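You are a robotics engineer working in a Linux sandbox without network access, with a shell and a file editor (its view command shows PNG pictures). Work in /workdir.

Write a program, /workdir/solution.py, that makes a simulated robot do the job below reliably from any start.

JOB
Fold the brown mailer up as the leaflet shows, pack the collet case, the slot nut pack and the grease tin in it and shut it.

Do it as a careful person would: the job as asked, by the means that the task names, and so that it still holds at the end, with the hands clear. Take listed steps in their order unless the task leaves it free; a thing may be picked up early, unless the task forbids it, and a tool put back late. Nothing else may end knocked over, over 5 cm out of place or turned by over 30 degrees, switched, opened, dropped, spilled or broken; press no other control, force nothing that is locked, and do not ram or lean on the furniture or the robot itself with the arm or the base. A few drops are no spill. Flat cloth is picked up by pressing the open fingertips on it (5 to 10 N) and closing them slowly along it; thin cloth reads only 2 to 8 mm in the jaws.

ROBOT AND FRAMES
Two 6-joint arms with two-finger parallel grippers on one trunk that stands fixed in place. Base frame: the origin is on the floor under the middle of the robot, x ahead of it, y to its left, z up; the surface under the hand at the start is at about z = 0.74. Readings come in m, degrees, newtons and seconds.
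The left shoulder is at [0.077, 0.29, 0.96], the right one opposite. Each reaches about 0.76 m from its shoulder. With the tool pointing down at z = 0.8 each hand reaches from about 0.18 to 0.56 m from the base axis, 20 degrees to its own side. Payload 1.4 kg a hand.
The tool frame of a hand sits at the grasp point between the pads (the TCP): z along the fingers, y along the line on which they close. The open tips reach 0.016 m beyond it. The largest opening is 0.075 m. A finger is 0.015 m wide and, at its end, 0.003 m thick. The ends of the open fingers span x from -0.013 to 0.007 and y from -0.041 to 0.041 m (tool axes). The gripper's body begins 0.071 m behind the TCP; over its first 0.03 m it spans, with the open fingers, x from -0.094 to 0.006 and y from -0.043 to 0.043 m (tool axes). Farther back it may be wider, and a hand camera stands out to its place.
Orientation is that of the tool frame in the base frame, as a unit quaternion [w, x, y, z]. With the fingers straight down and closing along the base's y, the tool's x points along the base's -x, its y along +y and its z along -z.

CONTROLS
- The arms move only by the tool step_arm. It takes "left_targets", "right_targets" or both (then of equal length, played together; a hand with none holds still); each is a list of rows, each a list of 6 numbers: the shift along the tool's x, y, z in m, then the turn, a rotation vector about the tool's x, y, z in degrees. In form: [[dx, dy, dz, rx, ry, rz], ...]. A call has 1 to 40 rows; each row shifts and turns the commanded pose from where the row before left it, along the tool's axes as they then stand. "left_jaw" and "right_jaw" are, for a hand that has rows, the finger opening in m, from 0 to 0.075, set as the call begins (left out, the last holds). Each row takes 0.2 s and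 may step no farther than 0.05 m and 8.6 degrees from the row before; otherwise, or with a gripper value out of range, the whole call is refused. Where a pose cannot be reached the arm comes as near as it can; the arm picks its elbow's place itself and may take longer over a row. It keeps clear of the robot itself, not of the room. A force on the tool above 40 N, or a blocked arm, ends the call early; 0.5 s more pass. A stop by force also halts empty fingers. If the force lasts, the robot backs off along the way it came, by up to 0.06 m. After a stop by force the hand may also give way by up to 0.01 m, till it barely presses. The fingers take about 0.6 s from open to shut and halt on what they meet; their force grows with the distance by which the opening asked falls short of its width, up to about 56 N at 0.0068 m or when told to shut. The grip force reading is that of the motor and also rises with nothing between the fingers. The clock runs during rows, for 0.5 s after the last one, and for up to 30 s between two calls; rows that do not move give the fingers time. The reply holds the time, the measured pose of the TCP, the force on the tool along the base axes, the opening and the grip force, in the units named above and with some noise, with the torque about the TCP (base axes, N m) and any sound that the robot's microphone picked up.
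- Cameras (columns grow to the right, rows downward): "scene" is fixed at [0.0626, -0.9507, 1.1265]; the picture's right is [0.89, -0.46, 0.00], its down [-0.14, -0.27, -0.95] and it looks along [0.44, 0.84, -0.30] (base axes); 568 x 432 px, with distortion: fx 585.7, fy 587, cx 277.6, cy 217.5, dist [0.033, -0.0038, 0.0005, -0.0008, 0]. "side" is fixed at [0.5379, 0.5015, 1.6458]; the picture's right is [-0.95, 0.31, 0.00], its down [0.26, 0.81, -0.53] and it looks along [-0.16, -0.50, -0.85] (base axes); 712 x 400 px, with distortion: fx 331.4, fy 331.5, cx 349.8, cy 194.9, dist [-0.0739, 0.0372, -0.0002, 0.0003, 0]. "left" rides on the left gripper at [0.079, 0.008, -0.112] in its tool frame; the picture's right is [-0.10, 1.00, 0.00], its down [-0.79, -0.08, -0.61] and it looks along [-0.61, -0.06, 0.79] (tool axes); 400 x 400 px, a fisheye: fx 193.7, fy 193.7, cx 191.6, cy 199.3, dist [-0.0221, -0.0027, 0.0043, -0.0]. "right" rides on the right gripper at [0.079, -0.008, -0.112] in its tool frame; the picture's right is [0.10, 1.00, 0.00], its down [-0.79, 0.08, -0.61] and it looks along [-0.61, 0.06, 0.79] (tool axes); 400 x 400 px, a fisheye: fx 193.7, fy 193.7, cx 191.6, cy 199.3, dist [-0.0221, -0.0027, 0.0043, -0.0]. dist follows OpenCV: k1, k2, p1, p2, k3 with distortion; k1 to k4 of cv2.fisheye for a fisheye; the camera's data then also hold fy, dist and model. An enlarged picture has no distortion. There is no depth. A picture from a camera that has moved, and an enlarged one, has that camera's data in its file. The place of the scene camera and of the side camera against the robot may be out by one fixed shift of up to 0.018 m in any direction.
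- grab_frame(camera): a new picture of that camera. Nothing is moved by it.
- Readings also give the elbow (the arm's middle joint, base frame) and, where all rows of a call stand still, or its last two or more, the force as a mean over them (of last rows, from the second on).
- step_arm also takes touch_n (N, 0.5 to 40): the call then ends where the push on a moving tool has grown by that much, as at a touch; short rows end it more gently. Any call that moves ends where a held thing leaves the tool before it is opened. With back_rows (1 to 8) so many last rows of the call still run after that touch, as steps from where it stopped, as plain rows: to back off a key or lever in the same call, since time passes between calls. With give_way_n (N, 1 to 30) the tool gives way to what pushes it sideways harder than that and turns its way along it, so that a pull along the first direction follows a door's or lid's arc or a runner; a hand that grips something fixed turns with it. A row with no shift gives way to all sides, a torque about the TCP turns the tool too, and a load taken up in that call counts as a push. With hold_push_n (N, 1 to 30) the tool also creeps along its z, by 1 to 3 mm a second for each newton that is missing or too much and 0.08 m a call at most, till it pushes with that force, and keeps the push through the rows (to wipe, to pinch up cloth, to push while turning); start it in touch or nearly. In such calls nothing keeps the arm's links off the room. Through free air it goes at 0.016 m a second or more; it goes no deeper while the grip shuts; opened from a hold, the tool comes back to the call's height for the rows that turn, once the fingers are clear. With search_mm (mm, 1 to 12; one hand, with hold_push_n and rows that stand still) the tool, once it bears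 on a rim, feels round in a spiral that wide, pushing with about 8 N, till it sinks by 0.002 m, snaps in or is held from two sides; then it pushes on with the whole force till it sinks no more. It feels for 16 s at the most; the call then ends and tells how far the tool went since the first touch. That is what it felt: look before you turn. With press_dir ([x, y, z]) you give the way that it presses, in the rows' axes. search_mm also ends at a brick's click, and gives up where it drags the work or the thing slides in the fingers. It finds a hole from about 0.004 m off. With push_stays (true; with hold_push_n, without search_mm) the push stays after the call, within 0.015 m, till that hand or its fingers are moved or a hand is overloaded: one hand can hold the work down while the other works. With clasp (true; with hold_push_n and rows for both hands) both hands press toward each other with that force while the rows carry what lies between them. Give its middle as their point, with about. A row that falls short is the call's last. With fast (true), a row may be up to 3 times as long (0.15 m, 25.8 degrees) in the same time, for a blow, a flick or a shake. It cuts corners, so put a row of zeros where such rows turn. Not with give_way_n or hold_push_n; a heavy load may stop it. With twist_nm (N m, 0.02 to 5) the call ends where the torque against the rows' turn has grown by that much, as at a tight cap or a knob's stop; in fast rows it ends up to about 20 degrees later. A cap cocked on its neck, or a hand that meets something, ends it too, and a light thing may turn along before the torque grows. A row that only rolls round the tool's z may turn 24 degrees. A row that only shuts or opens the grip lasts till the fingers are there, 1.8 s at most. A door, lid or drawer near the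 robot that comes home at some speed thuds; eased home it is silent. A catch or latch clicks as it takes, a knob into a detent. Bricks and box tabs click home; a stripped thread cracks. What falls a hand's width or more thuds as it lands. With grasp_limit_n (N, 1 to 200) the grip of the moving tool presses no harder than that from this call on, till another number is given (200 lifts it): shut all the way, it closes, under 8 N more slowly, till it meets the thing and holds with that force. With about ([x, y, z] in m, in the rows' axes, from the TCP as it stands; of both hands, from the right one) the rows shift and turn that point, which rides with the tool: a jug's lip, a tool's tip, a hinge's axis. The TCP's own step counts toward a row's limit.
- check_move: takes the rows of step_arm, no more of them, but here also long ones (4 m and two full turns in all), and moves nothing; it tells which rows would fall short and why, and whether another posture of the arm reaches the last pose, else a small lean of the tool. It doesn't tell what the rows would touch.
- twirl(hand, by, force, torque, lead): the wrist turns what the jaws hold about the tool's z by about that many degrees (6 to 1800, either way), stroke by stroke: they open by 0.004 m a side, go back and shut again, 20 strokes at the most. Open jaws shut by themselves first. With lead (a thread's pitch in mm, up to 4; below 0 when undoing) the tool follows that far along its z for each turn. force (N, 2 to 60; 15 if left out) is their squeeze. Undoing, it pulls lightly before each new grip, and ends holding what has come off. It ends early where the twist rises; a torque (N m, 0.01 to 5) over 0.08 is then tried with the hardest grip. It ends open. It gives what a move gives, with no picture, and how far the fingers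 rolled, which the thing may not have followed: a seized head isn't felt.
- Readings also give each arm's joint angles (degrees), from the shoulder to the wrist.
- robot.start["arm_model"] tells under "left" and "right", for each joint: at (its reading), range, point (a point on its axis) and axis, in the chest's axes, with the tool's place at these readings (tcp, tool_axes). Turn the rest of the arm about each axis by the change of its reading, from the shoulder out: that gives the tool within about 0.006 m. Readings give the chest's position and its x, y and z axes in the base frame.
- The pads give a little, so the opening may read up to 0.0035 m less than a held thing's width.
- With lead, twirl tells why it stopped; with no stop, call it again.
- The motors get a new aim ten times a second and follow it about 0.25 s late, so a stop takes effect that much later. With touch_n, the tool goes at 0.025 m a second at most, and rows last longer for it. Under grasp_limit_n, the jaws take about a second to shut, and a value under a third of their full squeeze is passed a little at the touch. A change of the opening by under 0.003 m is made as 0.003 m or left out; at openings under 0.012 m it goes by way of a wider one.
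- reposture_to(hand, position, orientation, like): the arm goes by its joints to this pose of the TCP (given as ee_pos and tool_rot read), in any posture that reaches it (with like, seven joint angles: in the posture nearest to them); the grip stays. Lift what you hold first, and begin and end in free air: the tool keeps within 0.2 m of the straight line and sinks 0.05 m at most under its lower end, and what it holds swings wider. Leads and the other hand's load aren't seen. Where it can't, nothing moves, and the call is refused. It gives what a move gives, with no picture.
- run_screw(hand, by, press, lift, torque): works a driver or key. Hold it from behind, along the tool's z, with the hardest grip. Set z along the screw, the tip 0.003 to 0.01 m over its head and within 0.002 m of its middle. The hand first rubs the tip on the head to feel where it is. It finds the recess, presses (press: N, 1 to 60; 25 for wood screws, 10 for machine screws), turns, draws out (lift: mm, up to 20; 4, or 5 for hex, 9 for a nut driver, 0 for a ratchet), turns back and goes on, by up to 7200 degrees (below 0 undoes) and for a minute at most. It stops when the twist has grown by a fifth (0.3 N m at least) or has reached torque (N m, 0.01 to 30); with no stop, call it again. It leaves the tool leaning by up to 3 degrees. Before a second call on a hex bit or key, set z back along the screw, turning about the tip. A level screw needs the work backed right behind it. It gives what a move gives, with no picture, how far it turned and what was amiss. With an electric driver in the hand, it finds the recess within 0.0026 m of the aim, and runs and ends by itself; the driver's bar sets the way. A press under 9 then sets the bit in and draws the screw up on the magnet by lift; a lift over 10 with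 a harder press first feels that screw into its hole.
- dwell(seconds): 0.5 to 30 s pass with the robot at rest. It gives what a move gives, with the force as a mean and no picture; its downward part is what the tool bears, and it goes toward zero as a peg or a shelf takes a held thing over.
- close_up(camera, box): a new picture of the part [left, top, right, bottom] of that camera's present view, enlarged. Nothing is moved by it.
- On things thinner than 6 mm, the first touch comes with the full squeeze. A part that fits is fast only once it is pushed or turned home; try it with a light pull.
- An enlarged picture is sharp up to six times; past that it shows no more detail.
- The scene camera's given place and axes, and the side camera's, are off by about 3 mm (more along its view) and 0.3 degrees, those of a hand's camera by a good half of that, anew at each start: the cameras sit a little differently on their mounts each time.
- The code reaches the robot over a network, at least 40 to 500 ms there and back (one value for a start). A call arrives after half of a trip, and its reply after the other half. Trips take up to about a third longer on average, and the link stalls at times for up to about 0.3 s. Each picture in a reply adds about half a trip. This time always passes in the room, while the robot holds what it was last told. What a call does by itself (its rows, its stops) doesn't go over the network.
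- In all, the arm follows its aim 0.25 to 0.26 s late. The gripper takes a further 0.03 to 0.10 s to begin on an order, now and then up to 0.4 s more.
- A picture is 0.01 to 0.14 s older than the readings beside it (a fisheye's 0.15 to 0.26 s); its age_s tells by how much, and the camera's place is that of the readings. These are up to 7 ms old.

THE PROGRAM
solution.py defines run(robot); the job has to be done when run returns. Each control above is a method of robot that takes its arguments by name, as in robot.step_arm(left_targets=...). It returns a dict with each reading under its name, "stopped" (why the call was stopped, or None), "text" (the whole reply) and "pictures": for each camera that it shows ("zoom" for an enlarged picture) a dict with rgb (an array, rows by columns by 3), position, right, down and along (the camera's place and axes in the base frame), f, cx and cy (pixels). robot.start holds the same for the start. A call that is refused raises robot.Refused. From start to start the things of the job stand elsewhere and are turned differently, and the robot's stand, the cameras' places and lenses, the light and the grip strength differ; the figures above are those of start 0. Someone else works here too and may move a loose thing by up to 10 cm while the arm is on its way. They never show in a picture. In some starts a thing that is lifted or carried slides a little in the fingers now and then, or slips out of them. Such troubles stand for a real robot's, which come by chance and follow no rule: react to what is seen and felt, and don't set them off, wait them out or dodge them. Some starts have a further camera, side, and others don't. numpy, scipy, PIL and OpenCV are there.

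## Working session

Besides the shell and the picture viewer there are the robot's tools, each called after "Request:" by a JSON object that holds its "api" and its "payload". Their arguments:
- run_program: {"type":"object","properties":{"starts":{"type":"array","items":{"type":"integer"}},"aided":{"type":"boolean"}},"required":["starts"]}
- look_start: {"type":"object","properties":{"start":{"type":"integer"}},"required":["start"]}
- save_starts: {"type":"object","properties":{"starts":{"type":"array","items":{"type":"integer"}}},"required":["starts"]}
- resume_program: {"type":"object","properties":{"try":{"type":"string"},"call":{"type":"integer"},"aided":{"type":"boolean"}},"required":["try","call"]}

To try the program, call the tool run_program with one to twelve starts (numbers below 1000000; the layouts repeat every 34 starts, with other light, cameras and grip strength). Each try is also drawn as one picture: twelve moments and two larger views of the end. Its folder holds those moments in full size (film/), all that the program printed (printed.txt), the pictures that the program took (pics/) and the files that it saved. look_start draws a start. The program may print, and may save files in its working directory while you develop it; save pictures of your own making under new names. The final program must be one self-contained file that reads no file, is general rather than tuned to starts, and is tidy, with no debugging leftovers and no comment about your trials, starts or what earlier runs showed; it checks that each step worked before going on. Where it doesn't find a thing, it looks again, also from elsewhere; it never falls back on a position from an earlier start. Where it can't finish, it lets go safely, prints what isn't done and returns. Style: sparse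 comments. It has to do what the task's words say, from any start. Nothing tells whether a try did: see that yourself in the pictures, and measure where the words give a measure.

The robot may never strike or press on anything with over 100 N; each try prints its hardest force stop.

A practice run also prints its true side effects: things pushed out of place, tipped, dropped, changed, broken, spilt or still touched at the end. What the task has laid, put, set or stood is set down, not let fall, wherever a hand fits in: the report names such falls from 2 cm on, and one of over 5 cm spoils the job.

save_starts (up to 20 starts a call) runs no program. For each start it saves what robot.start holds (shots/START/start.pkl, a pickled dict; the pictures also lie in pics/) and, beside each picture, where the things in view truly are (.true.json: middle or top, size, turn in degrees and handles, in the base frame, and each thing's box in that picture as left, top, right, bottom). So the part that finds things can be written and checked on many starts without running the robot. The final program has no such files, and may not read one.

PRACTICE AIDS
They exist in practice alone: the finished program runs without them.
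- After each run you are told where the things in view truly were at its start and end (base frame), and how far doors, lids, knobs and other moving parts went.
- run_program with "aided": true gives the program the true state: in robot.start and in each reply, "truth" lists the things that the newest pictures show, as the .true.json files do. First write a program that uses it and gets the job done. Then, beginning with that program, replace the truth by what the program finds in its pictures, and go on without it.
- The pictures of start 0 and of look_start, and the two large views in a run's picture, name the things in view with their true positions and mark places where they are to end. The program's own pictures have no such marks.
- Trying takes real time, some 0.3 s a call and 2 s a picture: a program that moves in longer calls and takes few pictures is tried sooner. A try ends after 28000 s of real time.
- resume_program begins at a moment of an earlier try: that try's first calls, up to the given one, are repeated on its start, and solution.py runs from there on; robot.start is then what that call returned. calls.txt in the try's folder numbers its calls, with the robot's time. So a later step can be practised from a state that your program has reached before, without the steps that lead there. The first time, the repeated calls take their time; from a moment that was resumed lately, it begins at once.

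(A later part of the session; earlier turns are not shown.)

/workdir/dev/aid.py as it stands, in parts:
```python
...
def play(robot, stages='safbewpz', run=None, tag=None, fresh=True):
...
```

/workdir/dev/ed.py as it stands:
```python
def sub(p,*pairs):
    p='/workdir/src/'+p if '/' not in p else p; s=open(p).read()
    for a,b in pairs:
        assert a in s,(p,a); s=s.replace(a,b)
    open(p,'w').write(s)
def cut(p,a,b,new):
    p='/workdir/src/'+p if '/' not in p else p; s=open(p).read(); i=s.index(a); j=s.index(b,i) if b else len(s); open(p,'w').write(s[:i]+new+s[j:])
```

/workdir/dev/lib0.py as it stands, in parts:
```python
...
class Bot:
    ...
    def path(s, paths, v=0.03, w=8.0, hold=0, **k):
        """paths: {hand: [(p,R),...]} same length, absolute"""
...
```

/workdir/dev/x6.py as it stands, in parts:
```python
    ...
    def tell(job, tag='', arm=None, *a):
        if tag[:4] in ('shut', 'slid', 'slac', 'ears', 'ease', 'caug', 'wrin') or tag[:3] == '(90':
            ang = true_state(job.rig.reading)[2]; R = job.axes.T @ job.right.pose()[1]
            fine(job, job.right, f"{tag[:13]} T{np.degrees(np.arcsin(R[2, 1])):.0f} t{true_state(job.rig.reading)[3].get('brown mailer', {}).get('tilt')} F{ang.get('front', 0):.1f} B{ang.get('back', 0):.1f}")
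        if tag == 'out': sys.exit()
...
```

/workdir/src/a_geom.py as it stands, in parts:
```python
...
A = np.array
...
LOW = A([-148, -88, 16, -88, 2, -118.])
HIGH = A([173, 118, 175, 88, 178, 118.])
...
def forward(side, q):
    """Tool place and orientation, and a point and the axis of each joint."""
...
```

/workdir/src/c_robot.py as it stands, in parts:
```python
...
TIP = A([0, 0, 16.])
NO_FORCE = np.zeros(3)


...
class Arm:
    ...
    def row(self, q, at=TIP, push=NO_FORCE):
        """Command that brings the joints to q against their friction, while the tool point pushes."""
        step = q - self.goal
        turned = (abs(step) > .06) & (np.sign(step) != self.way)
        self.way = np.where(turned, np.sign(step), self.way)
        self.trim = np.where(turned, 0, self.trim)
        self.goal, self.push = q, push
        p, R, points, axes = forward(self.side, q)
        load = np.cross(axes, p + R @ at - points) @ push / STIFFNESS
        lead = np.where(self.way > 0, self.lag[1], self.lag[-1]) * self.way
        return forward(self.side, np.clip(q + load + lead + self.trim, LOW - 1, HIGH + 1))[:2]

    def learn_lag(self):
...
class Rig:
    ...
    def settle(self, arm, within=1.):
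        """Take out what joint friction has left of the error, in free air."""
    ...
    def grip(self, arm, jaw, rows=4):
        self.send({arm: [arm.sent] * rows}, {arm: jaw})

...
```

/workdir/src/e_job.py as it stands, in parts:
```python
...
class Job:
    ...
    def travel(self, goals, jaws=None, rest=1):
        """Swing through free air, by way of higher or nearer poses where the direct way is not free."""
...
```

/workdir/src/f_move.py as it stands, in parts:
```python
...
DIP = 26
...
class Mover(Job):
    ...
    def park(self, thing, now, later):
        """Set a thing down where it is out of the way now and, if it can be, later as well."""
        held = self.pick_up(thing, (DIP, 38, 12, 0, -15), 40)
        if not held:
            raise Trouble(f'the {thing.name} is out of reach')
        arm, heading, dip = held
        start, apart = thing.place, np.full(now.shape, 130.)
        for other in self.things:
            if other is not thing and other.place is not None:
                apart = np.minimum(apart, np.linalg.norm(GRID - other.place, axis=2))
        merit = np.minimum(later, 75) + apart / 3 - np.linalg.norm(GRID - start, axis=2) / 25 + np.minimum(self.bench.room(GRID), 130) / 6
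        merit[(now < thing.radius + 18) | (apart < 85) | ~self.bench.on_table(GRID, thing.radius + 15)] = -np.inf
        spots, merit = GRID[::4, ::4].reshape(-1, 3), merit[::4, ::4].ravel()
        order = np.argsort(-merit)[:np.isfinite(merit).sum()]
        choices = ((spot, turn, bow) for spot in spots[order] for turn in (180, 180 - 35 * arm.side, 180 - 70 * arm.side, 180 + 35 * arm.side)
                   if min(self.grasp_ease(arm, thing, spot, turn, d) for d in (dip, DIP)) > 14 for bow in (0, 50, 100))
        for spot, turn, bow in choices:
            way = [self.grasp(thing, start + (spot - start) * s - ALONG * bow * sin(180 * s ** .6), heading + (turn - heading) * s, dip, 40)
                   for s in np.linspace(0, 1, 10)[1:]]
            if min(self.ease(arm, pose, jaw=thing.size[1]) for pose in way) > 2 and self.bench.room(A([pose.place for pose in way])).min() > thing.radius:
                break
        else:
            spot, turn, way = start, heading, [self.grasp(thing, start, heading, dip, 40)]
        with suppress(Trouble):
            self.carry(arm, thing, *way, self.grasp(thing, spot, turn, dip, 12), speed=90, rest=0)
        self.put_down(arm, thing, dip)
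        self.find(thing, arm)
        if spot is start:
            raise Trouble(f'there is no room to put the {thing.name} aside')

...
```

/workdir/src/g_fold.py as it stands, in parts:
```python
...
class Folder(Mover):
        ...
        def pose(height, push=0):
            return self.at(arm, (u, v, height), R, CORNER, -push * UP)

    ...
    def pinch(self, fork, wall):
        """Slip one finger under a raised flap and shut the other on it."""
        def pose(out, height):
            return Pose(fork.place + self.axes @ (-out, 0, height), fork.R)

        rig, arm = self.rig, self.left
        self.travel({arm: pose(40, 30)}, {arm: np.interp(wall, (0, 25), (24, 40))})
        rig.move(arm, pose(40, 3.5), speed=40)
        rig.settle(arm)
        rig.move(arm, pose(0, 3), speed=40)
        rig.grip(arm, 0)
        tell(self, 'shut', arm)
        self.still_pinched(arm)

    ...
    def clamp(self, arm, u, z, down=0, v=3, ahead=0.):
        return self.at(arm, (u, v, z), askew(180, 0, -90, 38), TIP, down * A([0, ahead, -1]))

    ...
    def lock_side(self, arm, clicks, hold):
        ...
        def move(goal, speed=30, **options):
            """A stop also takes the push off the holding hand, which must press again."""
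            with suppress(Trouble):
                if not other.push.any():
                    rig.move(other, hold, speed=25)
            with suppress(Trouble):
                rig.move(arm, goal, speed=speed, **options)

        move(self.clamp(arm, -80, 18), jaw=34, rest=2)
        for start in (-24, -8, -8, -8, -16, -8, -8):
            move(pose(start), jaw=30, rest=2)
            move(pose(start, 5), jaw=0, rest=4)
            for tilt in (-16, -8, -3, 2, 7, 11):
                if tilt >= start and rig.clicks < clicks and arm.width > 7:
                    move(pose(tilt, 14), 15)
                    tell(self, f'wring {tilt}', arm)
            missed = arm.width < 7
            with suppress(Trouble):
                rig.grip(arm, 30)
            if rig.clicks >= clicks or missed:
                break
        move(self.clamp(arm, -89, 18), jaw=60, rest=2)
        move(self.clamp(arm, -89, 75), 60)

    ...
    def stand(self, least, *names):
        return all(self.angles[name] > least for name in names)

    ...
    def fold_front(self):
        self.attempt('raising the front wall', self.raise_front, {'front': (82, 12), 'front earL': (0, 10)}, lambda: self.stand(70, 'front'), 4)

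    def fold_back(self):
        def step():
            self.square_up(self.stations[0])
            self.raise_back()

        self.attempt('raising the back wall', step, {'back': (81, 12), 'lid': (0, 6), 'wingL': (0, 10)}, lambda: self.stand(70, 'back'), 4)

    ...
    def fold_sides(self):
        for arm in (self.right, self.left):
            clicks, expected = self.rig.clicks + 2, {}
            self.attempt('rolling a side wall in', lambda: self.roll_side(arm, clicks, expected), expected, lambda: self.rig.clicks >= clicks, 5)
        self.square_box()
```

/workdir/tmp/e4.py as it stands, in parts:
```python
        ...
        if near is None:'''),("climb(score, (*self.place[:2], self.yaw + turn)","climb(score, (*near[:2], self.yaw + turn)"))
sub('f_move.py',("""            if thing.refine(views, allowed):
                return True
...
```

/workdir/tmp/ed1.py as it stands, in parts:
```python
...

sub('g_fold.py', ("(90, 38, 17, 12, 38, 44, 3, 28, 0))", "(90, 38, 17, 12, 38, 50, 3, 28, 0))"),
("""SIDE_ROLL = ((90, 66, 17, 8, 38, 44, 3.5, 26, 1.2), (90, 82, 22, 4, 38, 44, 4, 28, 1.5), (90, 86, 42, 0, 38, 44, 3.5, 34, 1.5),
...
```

```bash
cd /workdir && cat > tmp/e5.py <<'E'
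import sys; sys.path.insert(0,'dev')
from ed import *
sub('c_robot.py',("""        return forward(self.side, np.clip(q + load + lead + self.trim, LOW - 1, HIGH + 1))[:2]
""","""        p, R = forward(self.side, np.clip(q + load + lead + self.trim, LOW - 1, HIGH + 1))[:2]
        # The robot refuses to send its camera within 37 mm of the mounting plate; a small deficit is made up ahead.
        x, _, z = p + R @ (CAMERA * (1, self.side, 1))
        off = max(abs(z - 130) - 35, 0)
        return p + (np.clip(150 + np.sqrt(37 ** 2 - off ** 2) - x, 0, 12) if off < 37 else 0, 0, 0), R
"""),("NO_FORCE = np.zeros(3)\n","CAMERA = A([81, 8, -122])\nNO_FORCE = np.zeros(3)\n"))
sub('f_move.py',("(DIP, 38, 12, 0, -15), 40)","(DIP, 38, 12, 0, -15, -25), 40)"))
sub('g_fold.py',("""        self.travel({arm: pose(40, 30)}, {arm: np.interp(wall, (0, 25), (24, 40))})
        rig.move(arm, pose(40, 3.5), speed=40)
        rig.settle(arm)
        rig.move(arm, pose(0, 3), speed=40)
""","""        jaw, height = np.interp(wall, (0, 25), (32, 40)), np.interp(wall, (0, 25), (6.5, 3))
        self.travel({arm: pose(40, 30)}, {arm: jaw})
        rig.move(arm, pose(40, height + .5), speed=40)
        rig.settle(arm)
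        rig.move(arm, pose(0, height), speed=40)
"""),("lambda: self.stand(70, 'front'), 4)","lambda: self.stand(70, 'front'), 7)"),("lambda: self.stand(70, 'back'), 4)","lambda: self.stand(70, 'back'), 7)"),
("lambda: self.rig.clicks >= clicks, 5)","lambda: self.rig.clicks >= clicks, 7)"))
cut('g_fold.py',"        for start in (-24,","        move(self.clamp(arm, -89, 18), jaw=60",'''        for start in 6 * (-24, -8, -8):
            move(pose(start), rest=2)
            move(pose(start, 5), jaw=0, rest=4)
            tilt = start
            for step in (-16, -8, -3, 2, 7, 11):
                if step >= start and rig.clicks < clicks and arm.width > 7:
                    tilt = step
                    move(pose(tilt, 14), 15)
                    tell(self, f'wring {tilt}', arm)
            missed = arm.width < 7
            move(pose(min(tilt, 8)), rest=2)
            with suppress(Trouble):
                rig.grip(arm, max(arm.width + 20, 30))
            if rig.clicks >= clicks or missed:
                break
''')
sub('g_fold.py',("move(self.clamp(arm, -80, 18), jaw=34, rest=2)","move(self.clamp(arm, -80, 18), jaw=32, rest=2)"))
E
python3 tmp/e5.py; sed -n '/def lock_side/,/def catch_side/p' src/g_fold.py; cat > dev/x8.py <<'E'
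def run(robot): play(robot, 'w', '136_start142', 'e')
E
dev/b.sh dev/x8.py
```

```text
    def lock_side(self, arm, clicks, hold):
        """Wring a rolled side: each swing of the gripping hand drags the inner wall farther down, till both tabs click."""
        rig, other = self.rig, self.other(arm)

        def pose(tilt, down=0):
            return self.at(arm, (-89, -2, 28), Ry(tilt) @ askew(180, 0, -90, 38), A([0, 0, 7.]), -down * UP)

        def move(goal, speed=30, **options):
            """A stop also takes the push off the holding hand, which must press again."""
            with suppress(Trouble):
                if not other.push.any():
                    rig.move(other, hold, speed=25)
            with suppress(Trouble):
                rig.move(arm, goal, speed=speed, **options)

        move(self.clamp(arm, -80, 18), jaw=32, rest=2)
        for start in 6 * (-24, -8, -8):
            move(pose(start), rest=2)
            move(pose(start, 5), jaw=0, rest=4)
            tilt = start
            for step in (-16, -8, -3, 2, 7, 11):
                if step >= start and rig.clicks < clicks and arm.width > 7:
                    tilt = step
                    move(pose(tilt, 14), 15)
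                    tell(self, f'wring {tilt}', arm)
            missed = arm.width < 7
            move(pose(min(tilt, 8)), rest=2)
            with suppress(Trouble):
                rig.grip(arm, max(arm.width + 20, 30))
            if rig.clicks >= clicks or missed:
                break
        move(self.clamp(arm, -89, 18), jaw=60, rest=2)
        move(self.clamp(arm, -89, 75), 60)

    def catch_side(self, arm):
ok
```

Request:
{"api": "resume_program", "payload": {"try": "136_start142", "call": 177, "aided": true}}

```text
start 142: the program ran to its end; ended at 907 s after 249 calls; force stops 0; side effects: none; picture: runs/137_start142/film.png
truly, at the start (base frame, m): brown mailer middle [0.261, -0.083, 0.741], turned -70.0 degrees; collet case middle [0.414, -0.29, 0.75], turned -52.0 degrees; brown mailer inside top [0.265, -0.081, 0.743], turned -70.0 degrees; slot nut pack middle [0.319, -0.429, 0.751], turned -125.0 degrees; grease tin middle [0.32, 0.252, 0.749], turned -158.0 degrees; brown mailer left back ear middle [0.296, 0.051, 0.741], turned to 0.0 degrees (shut 90.0, open 0.0); brown mailer left outer wall middle [0.22, 0.03, 0.741], turned to -0.0 degrees (shut 90.0, open 0.0); brown mailer back wall middle [0.337, -0.055, 0.741], turned to -0.0 degrees (shut 90.0, open 0.0); brown mailer left wall top middle [0.209, 0.058, 0.741], turned to 0.0 degrees (shut 90.0, open 0.0); brown mailer left inner wall middle [0.199, 0.086, 0.741], turned to 0.0 degrees (shut 90.0, open 0.0); brown mailer left lid wing middle [0.377, 0.067, 0.741], turned to 0.0 degrees (shut 90.0, open 0.0); brown mailer left front ear middle [0.147, -0.003, 0.741], turned to -0.0 degrees (shut 90.0, open 0.0); brown mailer lid middle [0.411, -0.028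, 0.741], turned to -0.0 degrees (shut 90.0, open 0.0); brown mailer right inner wall middle [0.322, -0.251, 0.741], turned to 0.0 degrees (shut 90.0, open 0.0); brown mailer front wall middle [0.185, -0.11, 0.741], turned to 0.0 degrees (shut 90.0, open 0.0); brown mailer right wall top middle [0.312, -0.224, 0.741], turned to 0.0 degrees (shut 90.0, open 0.0)
truly, at the end (base frame, m): brown mailer middle [0.396, 0.025, 0.741], turned -92.0 degrees; collet case middle [0.414, -0.29, 0.75], turned -52.0 degrees; brown mailer inside top [0.4, 0.024, 0.743], turned -92.0 degrees; slot nut pack middle [0.319, -0.429, 0.751], turned -125.0 degrees; grease tin middle [0.272, 0.299, 0.749], turned 172.0 degrees; brown mailer right lid wing middle [0.448, -0.078, 0.848], turned to 0.6 degrees (shut 90.0, open 0.0); brown mailer left lid wing middle [0.453, 0.124, 0.848], turned to 5.4 degrees (shut 90.0, open 0.0); brown mailer left wall top middle [0.399, 0.115, 0.795], turned to 82.1 degrees (shut 90.0, open 0.0); brown mailer right wall top middle [0.394, -0.066, 0.795], turned to 75.5 degrees (shut 90.0, open 0.0); brown mailer left outer wall middle [0.399, 0.118, 0.768], turned to 89.5 degrees (shut 90.0, open 0.0); brown mailer tuck flap middle [0.452, 0.023, 0.922], turned to 0.2 degrees (shut 90.0, open 0.0); brown mailer left inner wall middle [0.399, 0.111, 0.769], turned to 97.0 degrees (shut 90.0, open 0.0); brown mailer left front ear middle [0.368, 0.116, 0.767], turned to 89.5 degrees (shut 90.0, open 0.0); brown mailer left back ear middle [0.43, 0.114, 0.767], turned to 89.5 degrees (shut 90.0, open 0.0); brown mailer right back ear middle [0.425, -0.066, 0.767], turned to 89.5 degrees (shut 90.0, open 0.0); brown mailer right outer wall middle [0.394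, -0.069, 0.768], turned to 89.7 degrees (shut 90.0, open 0.0)
truly, parts that move: brown mailer left back ear turns from 90 (shut) to 0 (open) degrees: 0 at the start, -4.8 to 136.3 on the way, 89.5 at the end; brown mailer left outer wall turns from 90 (shut) to 0 (open) degrees: -0 at the start, -0.6 to 90.5 on the way, 89.5 at the end; brown mailer back wall turns from 90 (shut) to 0 (open) degrees: -0 at the start, -0 to 89.2 on the way, 89.2 at the end; brown mailer left wall top turns from 90 (shut) to 0 (open) degrees: 0 at the start, 0 to 98.5 on the way, 82.1 at the end; brown mailer left inner wall turns from 90 (shut) to 0 (open) degrees: 0 at the start, 0 to 104.8 on the way, 97 at the end; brown mailer left lid wing turns from 90 (shut) to 0 (open) degrees: 0 at the start, -5.8 to 38.7 on the way, 5.4 at the end; brown mailer left front ear turns from 90 (shut) to 0 (open) degrees: -0 at the start, -5.3 to 148.1 on the way, 89.5 at the end; brown mailer lid turns from 90 (shut) to 0 (open) degrees: -0 at the start, -1.2 to 6.2 on the way, 0.4 at the end
[410] seen [378.6  26.8 -88.2] err [-4.4  8.8  1.5] topR=77/81 innerR=102/99
[426] seen [391.   34.1 -89.9] err [-5.   9.1  1.7] lid=0/3 topR=76/81
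== saved w at call 426 t=906
```

```bash
cd /workdir; ls runs | tail -3; wc -l src/*.py; cat dev/b.sh; cat dev/x4.py; cat dev/strip.py
```

```text
136_start164
136_start167
137_start142
  153 src/a_geom.py
   49 src/b_model.py
  224 src/c_robot.py
  324 src/d_vision.py
  204 src/e_job.py
  330 src/f_move.py
  411 src/g_fold.py
   63 src/h_pack.py
  138 src/i_close.py
   16 src/j_main.py
 1912 total
#!/bin/bash
cd /workdir; cat src/*.py dev/aid.py "$@" > solution.py; python3 -m py_compile solution.py && echo ok
def run(robot): play(robot)
import glob, re
s = ''.join(open(f).read() for f in sorted(glob.glob('/workdir/src/*.py')))
s = ''.join(l for l in s.splitlines(True) if not re.match(r'\s*tell\(', l))
assert 'tell(' not in s
open('/workdir/solution.py', 'w').write(s); compile(s, 'solution.py', 'exec'); print('final', s.count('\n'), 'lines')
```

```bash
cd /workdir; cat src/a_geom.py src/b_model.py src/c_robot.py
```

```text
"""Fold the roll-end mailer, pack the three things in it and shut it.

Lengths are in mm and angles in degrees; world z is 0 on the table top.
"""
import re
from contextlib import suppress

import cv2
import numpy as np
from scipy.ndimage import map_coordinates
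from scipy.optimize import least_squares
from scipy.spatial.transform import Rotation

A = np.array
TABLE = A([0, 0, 740.])
UP = A([0, 0, 1.])


class Trouble(Exception):
    """A move or a step has gone wrong."""


# ---------------------------------------------------------------- geometry
def sin(a):
    return np.sin(np.radians(a))


def cos(a):
    return np.cos(np.radians(a))


def unit(v):
    return A(v, float) / np.linalg.norm(v)


def wrap(a):
    return (a + 180) % 360 - 180


def rot(v):
    return cv2.Rodrigues(np.radians(A(v, float)))[0]


def rotvec(R):
    return np.degrees(Rotation.from_matrix(R).as_rotvec())


def Rx(a):
    return rot([a, 0, 0])


def Ry(a):
    return rot([0, a, 0])


def Rz(a):
    return rot([0, 0, a])


def aim(z, x):
    """Tool orientation with the fingers along z and the camera toward x."""
    z = unit(z)
    x = unit(x - z * np.dot(x, z))
    return np.c_[x, np.cross(z, x), z]


# ---------------------------------------------------------------- arm kinematics
LEFT, RIGHT = 1, -1
DOWN = np.diag([-1., 1, -1])
FLANGE = A([[0, 0, 1.], [0, 1, 0], [-1, 0, 0]])
WRIST = A([44, 0, 166.5])
LOW = A([-148, -88, 16, -88, 2, -118.])
HIGH = A([173, 118, 175, 88, 178, 118.])
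STIFFNESS = A([80, 80, 80, 10, 10, 10.]) * 1000 * np.pi / 180


def forward(side, q):
    """Tool place and orientation, and a point and the axis of each joint."""
    p = A([60, 300 * side, 220.])
    points, axes = [p], [-side * UP]
    R = Rz(-side * q[0])
    for link, bend in (((20, 0, 0), q[1]), ((0, 0, 264), q[2] - 90), ((245, 0, 60), q[3])):
        p = p + R @ link
        points.append(p)
        axes.append(R[:, 1])
        R = R @ Ry(bend)
    p = p + R[:, 0] * 74
    axes.append(side * R[:, 2])
    R = R @ Rz(side * (q[4] - 90))
    axes.append(-side * R[:, 0])
    R = R @ Rx(-side * q[5]) @ FLANGE
    return p + R @ WRIST, R, A(points + [p, p]), A(axes)


def inverse(side, p, R):
    """Joint angles for a tool pose; out of reach, the third is below its range."""
    w = p - R @ WRIST - [60, 300 * side, 220]
    turn = np.degrees(np.arctan2(w[1], w[0]))
    M = Rz(-turn) @ R @ FLANGE.T
    pitch = np.arctan2(-M[2, 0], M[0, 0])
    r, z = np.hypot(w[0], w[1]) - 20 - 74 * np.cos(pitch), w[2] + 74 * np.sin(pitch)
    upper, lower = 264, np.hypot(245, 60)
    c = (r * r + z * z - upper ** 2 - lower ** 2) / (2 * upper * lower)
    elbow = np.arccos(np.clip(c, -1, 1))
    q2 = np.arctan2(r, z) - np.arctan2(lower * np.sin(elbow), upper + lower * np.cos(elbow))
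    q3 = elbow + np.arctan2(60, 245)
    q = np.degrees([0, q2, q3, pitch - q2 - q3 + np.pi / 2, np.pi / 2 + side * np.arcsin(np.clip(M[1, 0], -1, 1)),
                    -side * np.arctan2(-M[1, 2], M[1, 1])])
    q[0] = -side * turn
    if c > 1:
        q[2] -= 20 * (c - 1)
    return q


def in_range(side, q, at):
    """Joint angles with the wrist's within their ranges; the others keep the tool point `at` in its place."""
    p, R = forward(side, q)[:2]
    place, q = p + R @ at, np.r_[q[:3], np.clip(q, LOW, HIGH)[3:]]
    for _ in range(3):
        p, R, points, axes = forward(side, q)
        miss = place - p - R @ at
        if miss @ miss > .01:
            q[:3] += np.degrees(np.linalg.lstsq(np.cross(axes, p + R @ at - points)[:3].T, miss, rcond=.05)[0])
    return q


def leeway(q):
    """Degrees left to the nearest joint limit or to the stretched arm."""
    return min((q - LOW).min(), (HIGH - q).min(), q[2] - 24)


def hull(side, q, jaw):
    """Centres and radii of spheres that cover the fingers, the gripper, its camera and the wrist."""
    p, R, points, axes = forward(side, q)
    half = A([(0, jaw / 2, 10, 8), (-18, jaw / 2 + 4, -8, 10), (-45, jaw / 2 + 5, -26, 12), (-82, 34, -62, 22), (-10, 32, -70, 18)])
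    hand = np.vstack([half, half * (1, -1, 1, 1), (81, 8 * side, -122, 26), (-44, 0, -125, 36)])
    wrist = points[4], points[4] + side * axes[4] * 80, points[3], (2 * points[3] + points[2]) / 3
    return np.vstack([p + hand[:, :3] @ R.T, wrist]), np.r_[hand[:, 3], 42, 52, 48, 36]


def lean(toward, tilt, camera):
    """Fingers down, the wrist tilted toward one compass angle and the camera turned toward another."""
    return rot(tilt * A([-sin(toward), cos(toward), 0])) @ Rz(camera + 180) @ DOWN


def askew(outward, tilt, camera, dip):
    """Jaws along a compass direction and tilted that way, then dipped toward the camera."""
    return rot(dip * A([-sin(camera), cos(camera), 0])) @ lean(outward, tilt, camera)


def fingertip(R, way, jaw):
    """Lower corner of the pad of that finger which lies toward `way`."""
    return A([6, np.sign(R[:, 1] @ way) * jaw / 2, 16])


# ---------------------------------------------------------------- the mailer
# Its frame: u along the length, v toward the lid, z up. L is the end with u < 0.
def _mirror(outline):
    return [(-u, v) for u, v in outline[::-1]]


def _both(outline):
    return outline + _mirror(outline)


def _panels():
    ear = [(90, 57), (136.5, 57), (140, 60.5), (140, 88.5), (115.5, 102.6), (90, 105)]
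    wing = [(82, 108.5), (95, 111), (104, 118), (114, 131), (125.8, 154), (125.8, 189), (82, 204.5)]
    panels = {
        'base': (None, (0, 0), (0, 1), _both([(93.2, -54), (93.2, 54)])),
        'front': ('base', (0, -54), (0, -1), _both([(90, -106.6), (90, -54)])),
        'back': ('base', (0, 54), (0, 1), _both([(90, 54), (90, 107.1)])),
        'lid': ('back', (0, 107.1), (0, 1), _both([(82, 107.1), (82, 211.7)])),
        'tuck': ('lid', (0, 211.7), (0, 1), _both([(77.3, 211.7), (77.3, 240), (74, 248), (68, 254.5), (56, 257.3)]))}
    for end, s in (('L', -1), ('R', 1)):
        for name, parent, crease, outline in (
                ('front ear', 'front', 90, [(u, -v) for u, v in ear[::-1]]),
                ('back ear', 'back', 90, ear),
                ('wing', 'lid', 82, wing),
                ('outer', 'base', 93.2, [(93.2, -55.3), (146.3, -55.3), (146.3, 55.3), (93.2, 55.3)]),
                ('top', 'outer' + end, 146.3, [(146.3, -52), (153.1, -51.6), (153.1, 51.6), (146.3, 52)]),
                ('inner', 'top' + end, 153.1, [(153.1, -51.6), (204.2, -48.3), (204.2, 48.3), (153.1, 51.6)])):
            panels[name + end] = parent, (crease * s, 0), (s, 0), outline if s > 0 else _mirror(outline)
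    return panels


# name: parent, point on the crease, way from the crease to the free edge, outline
PANELS = _panels()
NAMES = list(PANELS)
CREASES = NAMES[1:]
HALF = 1.5


def panel_frames(angles):
    """Rotation and shift that take each panel's flat (u, v, 0) into the mailer's frame."""
    frames = {'base': (np.eye(3), UP * HALF)}
    for name in CREASES:
        parent, (u, v), (du, dv), _ = PANELS[name]
        R, t = frames[parent]
        turn, p = rot(A([dv, -du, 0]) * angles.get(name, 0.)), A([u, v, 0.])
        frames[name] = R @ turn, t + R @ (p - turn @ p)
    return frames


# ---------------------------------------------------------------- the arms
BACKLASH = A([.16, .04, 0, .03, .08, .03])
SAG = A([0, .04, .085, .34, .3, 0]) * 9.8e-3
BENCH = A([380, 0, 0.])
TIP = A([0, 0, 16.])
CAMERA = A([81, 8, -122])
NO_FORCE = np.zeros(3)


def true_pose(side, q, way, fix):
    """Where the tool is at joint readings q; fix holds the offsets of the joints and of the base."""
    p, R, points, axes = forward(side, q)
    weight = np.zeros(6)
    for centre, kg, last in (((points[1] + points[2]) / 2, 1.5, 2), ((points[2] + points[3]) / 2, 1., 3),
                             (points[4], .8, 4), (p - R @ [30, 0, 90], .6, 6)):
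        lever = centre - points[:last]
        weight[:last] += kg * (axes[:last, 1] * lever[:, 0] - axes[:last, 0] * lever[:, 1])
    p, R = forward(side, q + fix[:6] + SAG * weight - BACKLASH * way)[:2]
    tilt = rot(fix[9:12])
    return BENCH + tilt @ (p - BENCH) + fix[6:9], tilt @ R


class Arm:
    """One arm: its calibration, its joint friction and the pose last commanded."""

    def __init__(self, name, side, reading):
        self.name, self.side = name, side
        self.fix = np.zeros(18)
        self.lag = {1: A([.22, .55, .55, .3, .55, .43]), -1: A([.22, 1.05, .3, .65, .38, .5])}
        self.way = np.zeros(6)
        self.read(reading)
        (p, R), picture = self.shown, reading['pictures'][name]
        self.mount = R.T @ (A(picture['position']) * 1000 - TABLE - p), R.T @ np.c_[picture['right'], picture['down'], picture['along']]
        self.jaw, self.adrift, self.gentle, self.balance = self.width, False, False, None
        self.reset()

    def read(self, reading):
        w, x, y, z = reading[self.name + '_tool_rot']
        self.shown = A(reading[self.name + '_ee_pos']) * 1000 - TABLE, Rotation.from_quat([x, y, z, w]).as_matrix()
        self.q = inverse(self.side, *self.shown)
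        self.width, self.squeeze = reading[self.name + '_width'] * 1000, reading[self.name + '_gripper_force']
        self.force = A(reading.get(self.name + '_mean force', reading[self.name + '_wrist_force']))

    def reset(self):
        self.sent, self.goal, self.trim = self.shown, self.q, np.zeros(6)
        self.push = NO_FORCE

    def pose(self, q=None):
        return true_pose(self.side, self.q if q is None else q, self.way, self.fix)

    def point(self, at=TIP):
        p, R = self.pose()
        return p + R @ at

    def solve(self, p, R):
        """Joint readings at which the tool truly has this pose."""
        pa, Ra = p, R
        for _ in range(3):
            q = inverse(self.side, pa, Ra)
            pt, Rt = self.pose(q)
            pa, Ra = pa + p - pt, R @ Rt.T @ Ra
        return inverse(self.side, pa, Ra)

    def row(self, q, at=TIP, push=NO_FORCE):
        """Command that brings the joints to q against their friction, while the tool point pushes."""
        step = q - self.goal
        turned = (abs(step) > .06) & (np.sign(step) != self.way)
        self.way = np.where(turned, np.sign(step), self.way)
        self.trim = np.where(turned, 0, self.trim)
        self.goal, self.push = q, push
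        p, R, points, axes = forward(self.side, q)
        load = np.cross(axes, p + R @ at - points) @ push / STIFFNESS
        lead = np.where(self.way > 0, self.lag[1], self.lag[-1]) * self.way
        p, R = forward(self.side, np.clip(q + load + lead + self.trim, LOW - 1, HIGH + 1))[:2]
        # The robot refuses to send its camera within 37 mm of the mounting plate; a small deficit is made up ahead.
        x, _, z = p + R @ (CAMERA * (1, self.side, 1))
        off = max(abs(z - 130) - 35, 0)
        return p + (np.clip(150 + np.sqrt(37 ** 2 - off ** 2) - x, 0, 12) if off < 37 else 0, 0, 0), R

    def learn_lag(self):
        """After a move through free air, see how far each joint trails its command."""
        behind = (inverse(self.side, *self.sent) - self.q) * self.way
        for way, lag in self.lag.items():
            lag += np.where(self.way == way, np.clip(behind - lag, -.6, .6) * .25, 0)


class Pose:
    """The tool point `at` (tool axes) at `place` with orientation R, pushing with `push` newtons."""

    def __init__(self, place, R, at=TIP, push=NO_FORCE):
        self.place, self.R, self.at, self.push = A(place, float), R, A(at, float), A(push, float)

    def tool(self):
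        return self.place - self.R @ self.at, self.R


class Rig:
    """Both arms, moved along true world poses."""

    def __init__(self, robot):
        self.robot = robot
        self.left, self.right = Arm('left', LEFT, robot.start), Arm('right', RIGHT, robot.start)
        self.arms = self.left, self.right
        self.reading = robot.start
        self.clicks = 0

    def call(self, control, **arguments):
        reply = getattr(self.robot, control)(**arguments)
        if 'left_ee_pos' in reply:
            self.reading = reply
            self.clicks += sum(line.count('click') for line in reply['text'].split('\n') if 'heard' in line)
            for arm in self.arms:
                arm.read(reply)
        return reply

    def send(self, poses, jaws=None, squeeze=None):
        """Play lists of commanded poses, one list for each arm; `squeeze` limits the grip until the jaws are next set."""
        poses, options = {arm: list(seq) for arm, seq in poses.items()}, {}
        count = max(map(len, poses.values()))
        rows, path = {arm: [] for arm in poses}, {arm: [arm.sent] for arm in poses}
        for i in range(count):
            steps = {arm: (path[arm][-1], seq[min(i, len(seq) - 1)]) for arm, seq in poses.items()}
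            n = max(1 + int(max(np.linalg.norm(p - p0) / 48, np.linalg.norm(rotvec(R0.T @ R)) / 8.3))
                    for (p0, R0), (p, R) in steps.values())
            for arm, ((p0, R0), (p, R)) in steps.items():
                turn = rotvec(R0.T @ R) / n
                for k in range(1, n + 1):
                    rows[arm].append(np.r_[path[arm][-1][1].T @ (p - p0) / n / 1000, turn].tolist())
                    path[arm].append((p0 + (p - p0) * k / n, R0 @ rot(turn * k)))
        for arm, jaw in (jaws or {}).items():
            arm.jaw = float(np.clip(jaw, 0, 75))
            options[arm.name + '_jaw'] = arm.jaw / 1000
            if arm.gentle or squeeze:
                options['grasp_limit_n'], arm.gentle = squeeze or 200, bool(squeeze)
        for first in range(0, max(map(len, rows.values())), 40):
            targets = {arm.name + '_targets': seq[first:first + 40] for arm, seq in rows.items()}
            reply = self.call('step_arm', **targets, **options)
            short = re.search(r'out of reach.*?row (\d+)', reply['text'])
            if reply['stopped'] or short:
                for arm in self.arms if reply['stopped'] else poses:
                    arm.reset()
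                    arm.adrift = True
                    if not reply['stopped']:
                        arm.sent = path[arm][first + int(short[1]) - 1]
                raise Trouble(reply['stopped'] or 'a pose is out of reach')
        for arm in poses:
            arm.sent = path[arm][-1]
        for arm in poses:
            if np.linalg.norm(arm.pose(arm.goal)[0] - arm.pose()[0]) > 25 + 6 * np.linalg.norm(arm.push):
                arm.adrift = True
                if np.linalg.norm(arm.force) < 3:
                    arm.reset()
                raise Trouble(f'the {arm.name} hand is not where it was sent')

    def lines(self, paths, speed=100, jaws=None, rest=1, squeeze=None):
        """Straight lines through each arm's waypoints, in step, at `speed` mm a second."""
        rows = {arm: [] for arm in paths}
        last = {arm: (*arm.pose(arm.goal), arm.push) for arm in paths}
        for goals in zip(*paths.values()):
            legs, n = {}, 1
            for arm, goal in zip(paths, goals):
                p0, R0, push0 = last[arm]
                start, turn = p0 + R0 @ goal.at, rotvec(R0.T @ goal.R)
                legs[arm], last[arm] = (goal, start, R0, turn, push0), (*goal.tool(), goal.push)
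                n = max(n, 1 + int(max(np.linalg.norm(goal.place - start) / (speed * .2),
                                       np.linalg.norm(turn) / min(6, 2 + speed / 25),
                                       np.linalg.norm(goal.push - push0) / (.8 + .25 * np.linalg.norm(push0)))))
            for arm, (goal, start, R0, turn, push0) in legs.items():
                for s in np.arange(1, n + 1) / n:
                    R = R0 @ rot(turn * s)
                    q = arm.solve(start + (goal.place - start) * s - R @ goal.at, R)
                    if leeway(q) < -11:
                        raise Trouble(f'the {arm.name} arm cannot reach')
                    rows[arm].append(arm.row(in_range(arm.side, q, goal.at), goal.at, push0 + (goal.push - push0) * s))
        self.send({arm: seq + seq[-1:] * rest for arm, seq in rows.items()}, jaws, squeeze)

    def move(self, arm, *waypoints, jaw=None, **options):
        self.lines({arm: waypoints}, jaws=None if jaw is None else {arm: jaw}, **options)

    def swing(self, goals, jaws=None, rest=1):
        """Joint-wise move through free air to one pose for each arm."""
        def rows(arm):
            q0, (p, R) = arm.goal, goals[arm].tool()
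            q1 = arm.solve(p, R)
            n = 1 + int(max(abs(q1 - q0).max() / 7, np.linalg.norm(p - arm.pose(q0)[0]) / 35))
            way = [arm.row(q0 + (q1 - q0) * s) for s in np.arange(1, n + 1) / n]
            return way + way[-1:] * rest

        self.send({arm: rows(arm) for arm in goals}, jaws)
        for arm in goals:
            if arm.adrift and np.linalg.norm(arm.force) < 15:
                self.resync(arm)
                self.send({arm: rows(arm)})

    def resync(self, arm):
        """After a stop the robot's command is only roughly known: set it outright, in free air."""
        p, R = arm.shown
        x, y, z, w = Rotation.from_matrix(R).as_quat()
        with suppress(self.robot.Refused):
            reply = self.call('reposture_to', hand=arm.name, position=((p + TABLE + UP * 8) / 1000).tolist(),
                              orientation=[w, x, y, z], like=np.insert(arm.q, 2, 0).tolist())
            arm.reset()
            if not reply['stopped']:
                arm.sent, arm.adrift = (p + UP * 8, R), False

    def settle(self, arm, within=1.):
        """Take out what joint friction has left of the error, in free air."""
        for _ in range(3):
            goal = arm.goal
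            error = goal - arm.q
            if np.linalg.norm(arm.pose(goal)[0] - arm.pose()[0]) < within or abs(error).max() > 3:
                return
            short = np.sign(error) == arm.way
            arm.trim = arm.trim + np.where(short, error, 0)
            arm.goal = np.where(short | (abs(error) < .12), goal, arm.q)
            self.send({arm: [arm.row(goal)] * 2})

    def grip(self, arm, jaw, rows=4):
        self.send({arm: [arm.sent] * rows}, {arm: jaw})

    def wait(self, seconds):
        self.call('dwell', seconds=seconds)
```

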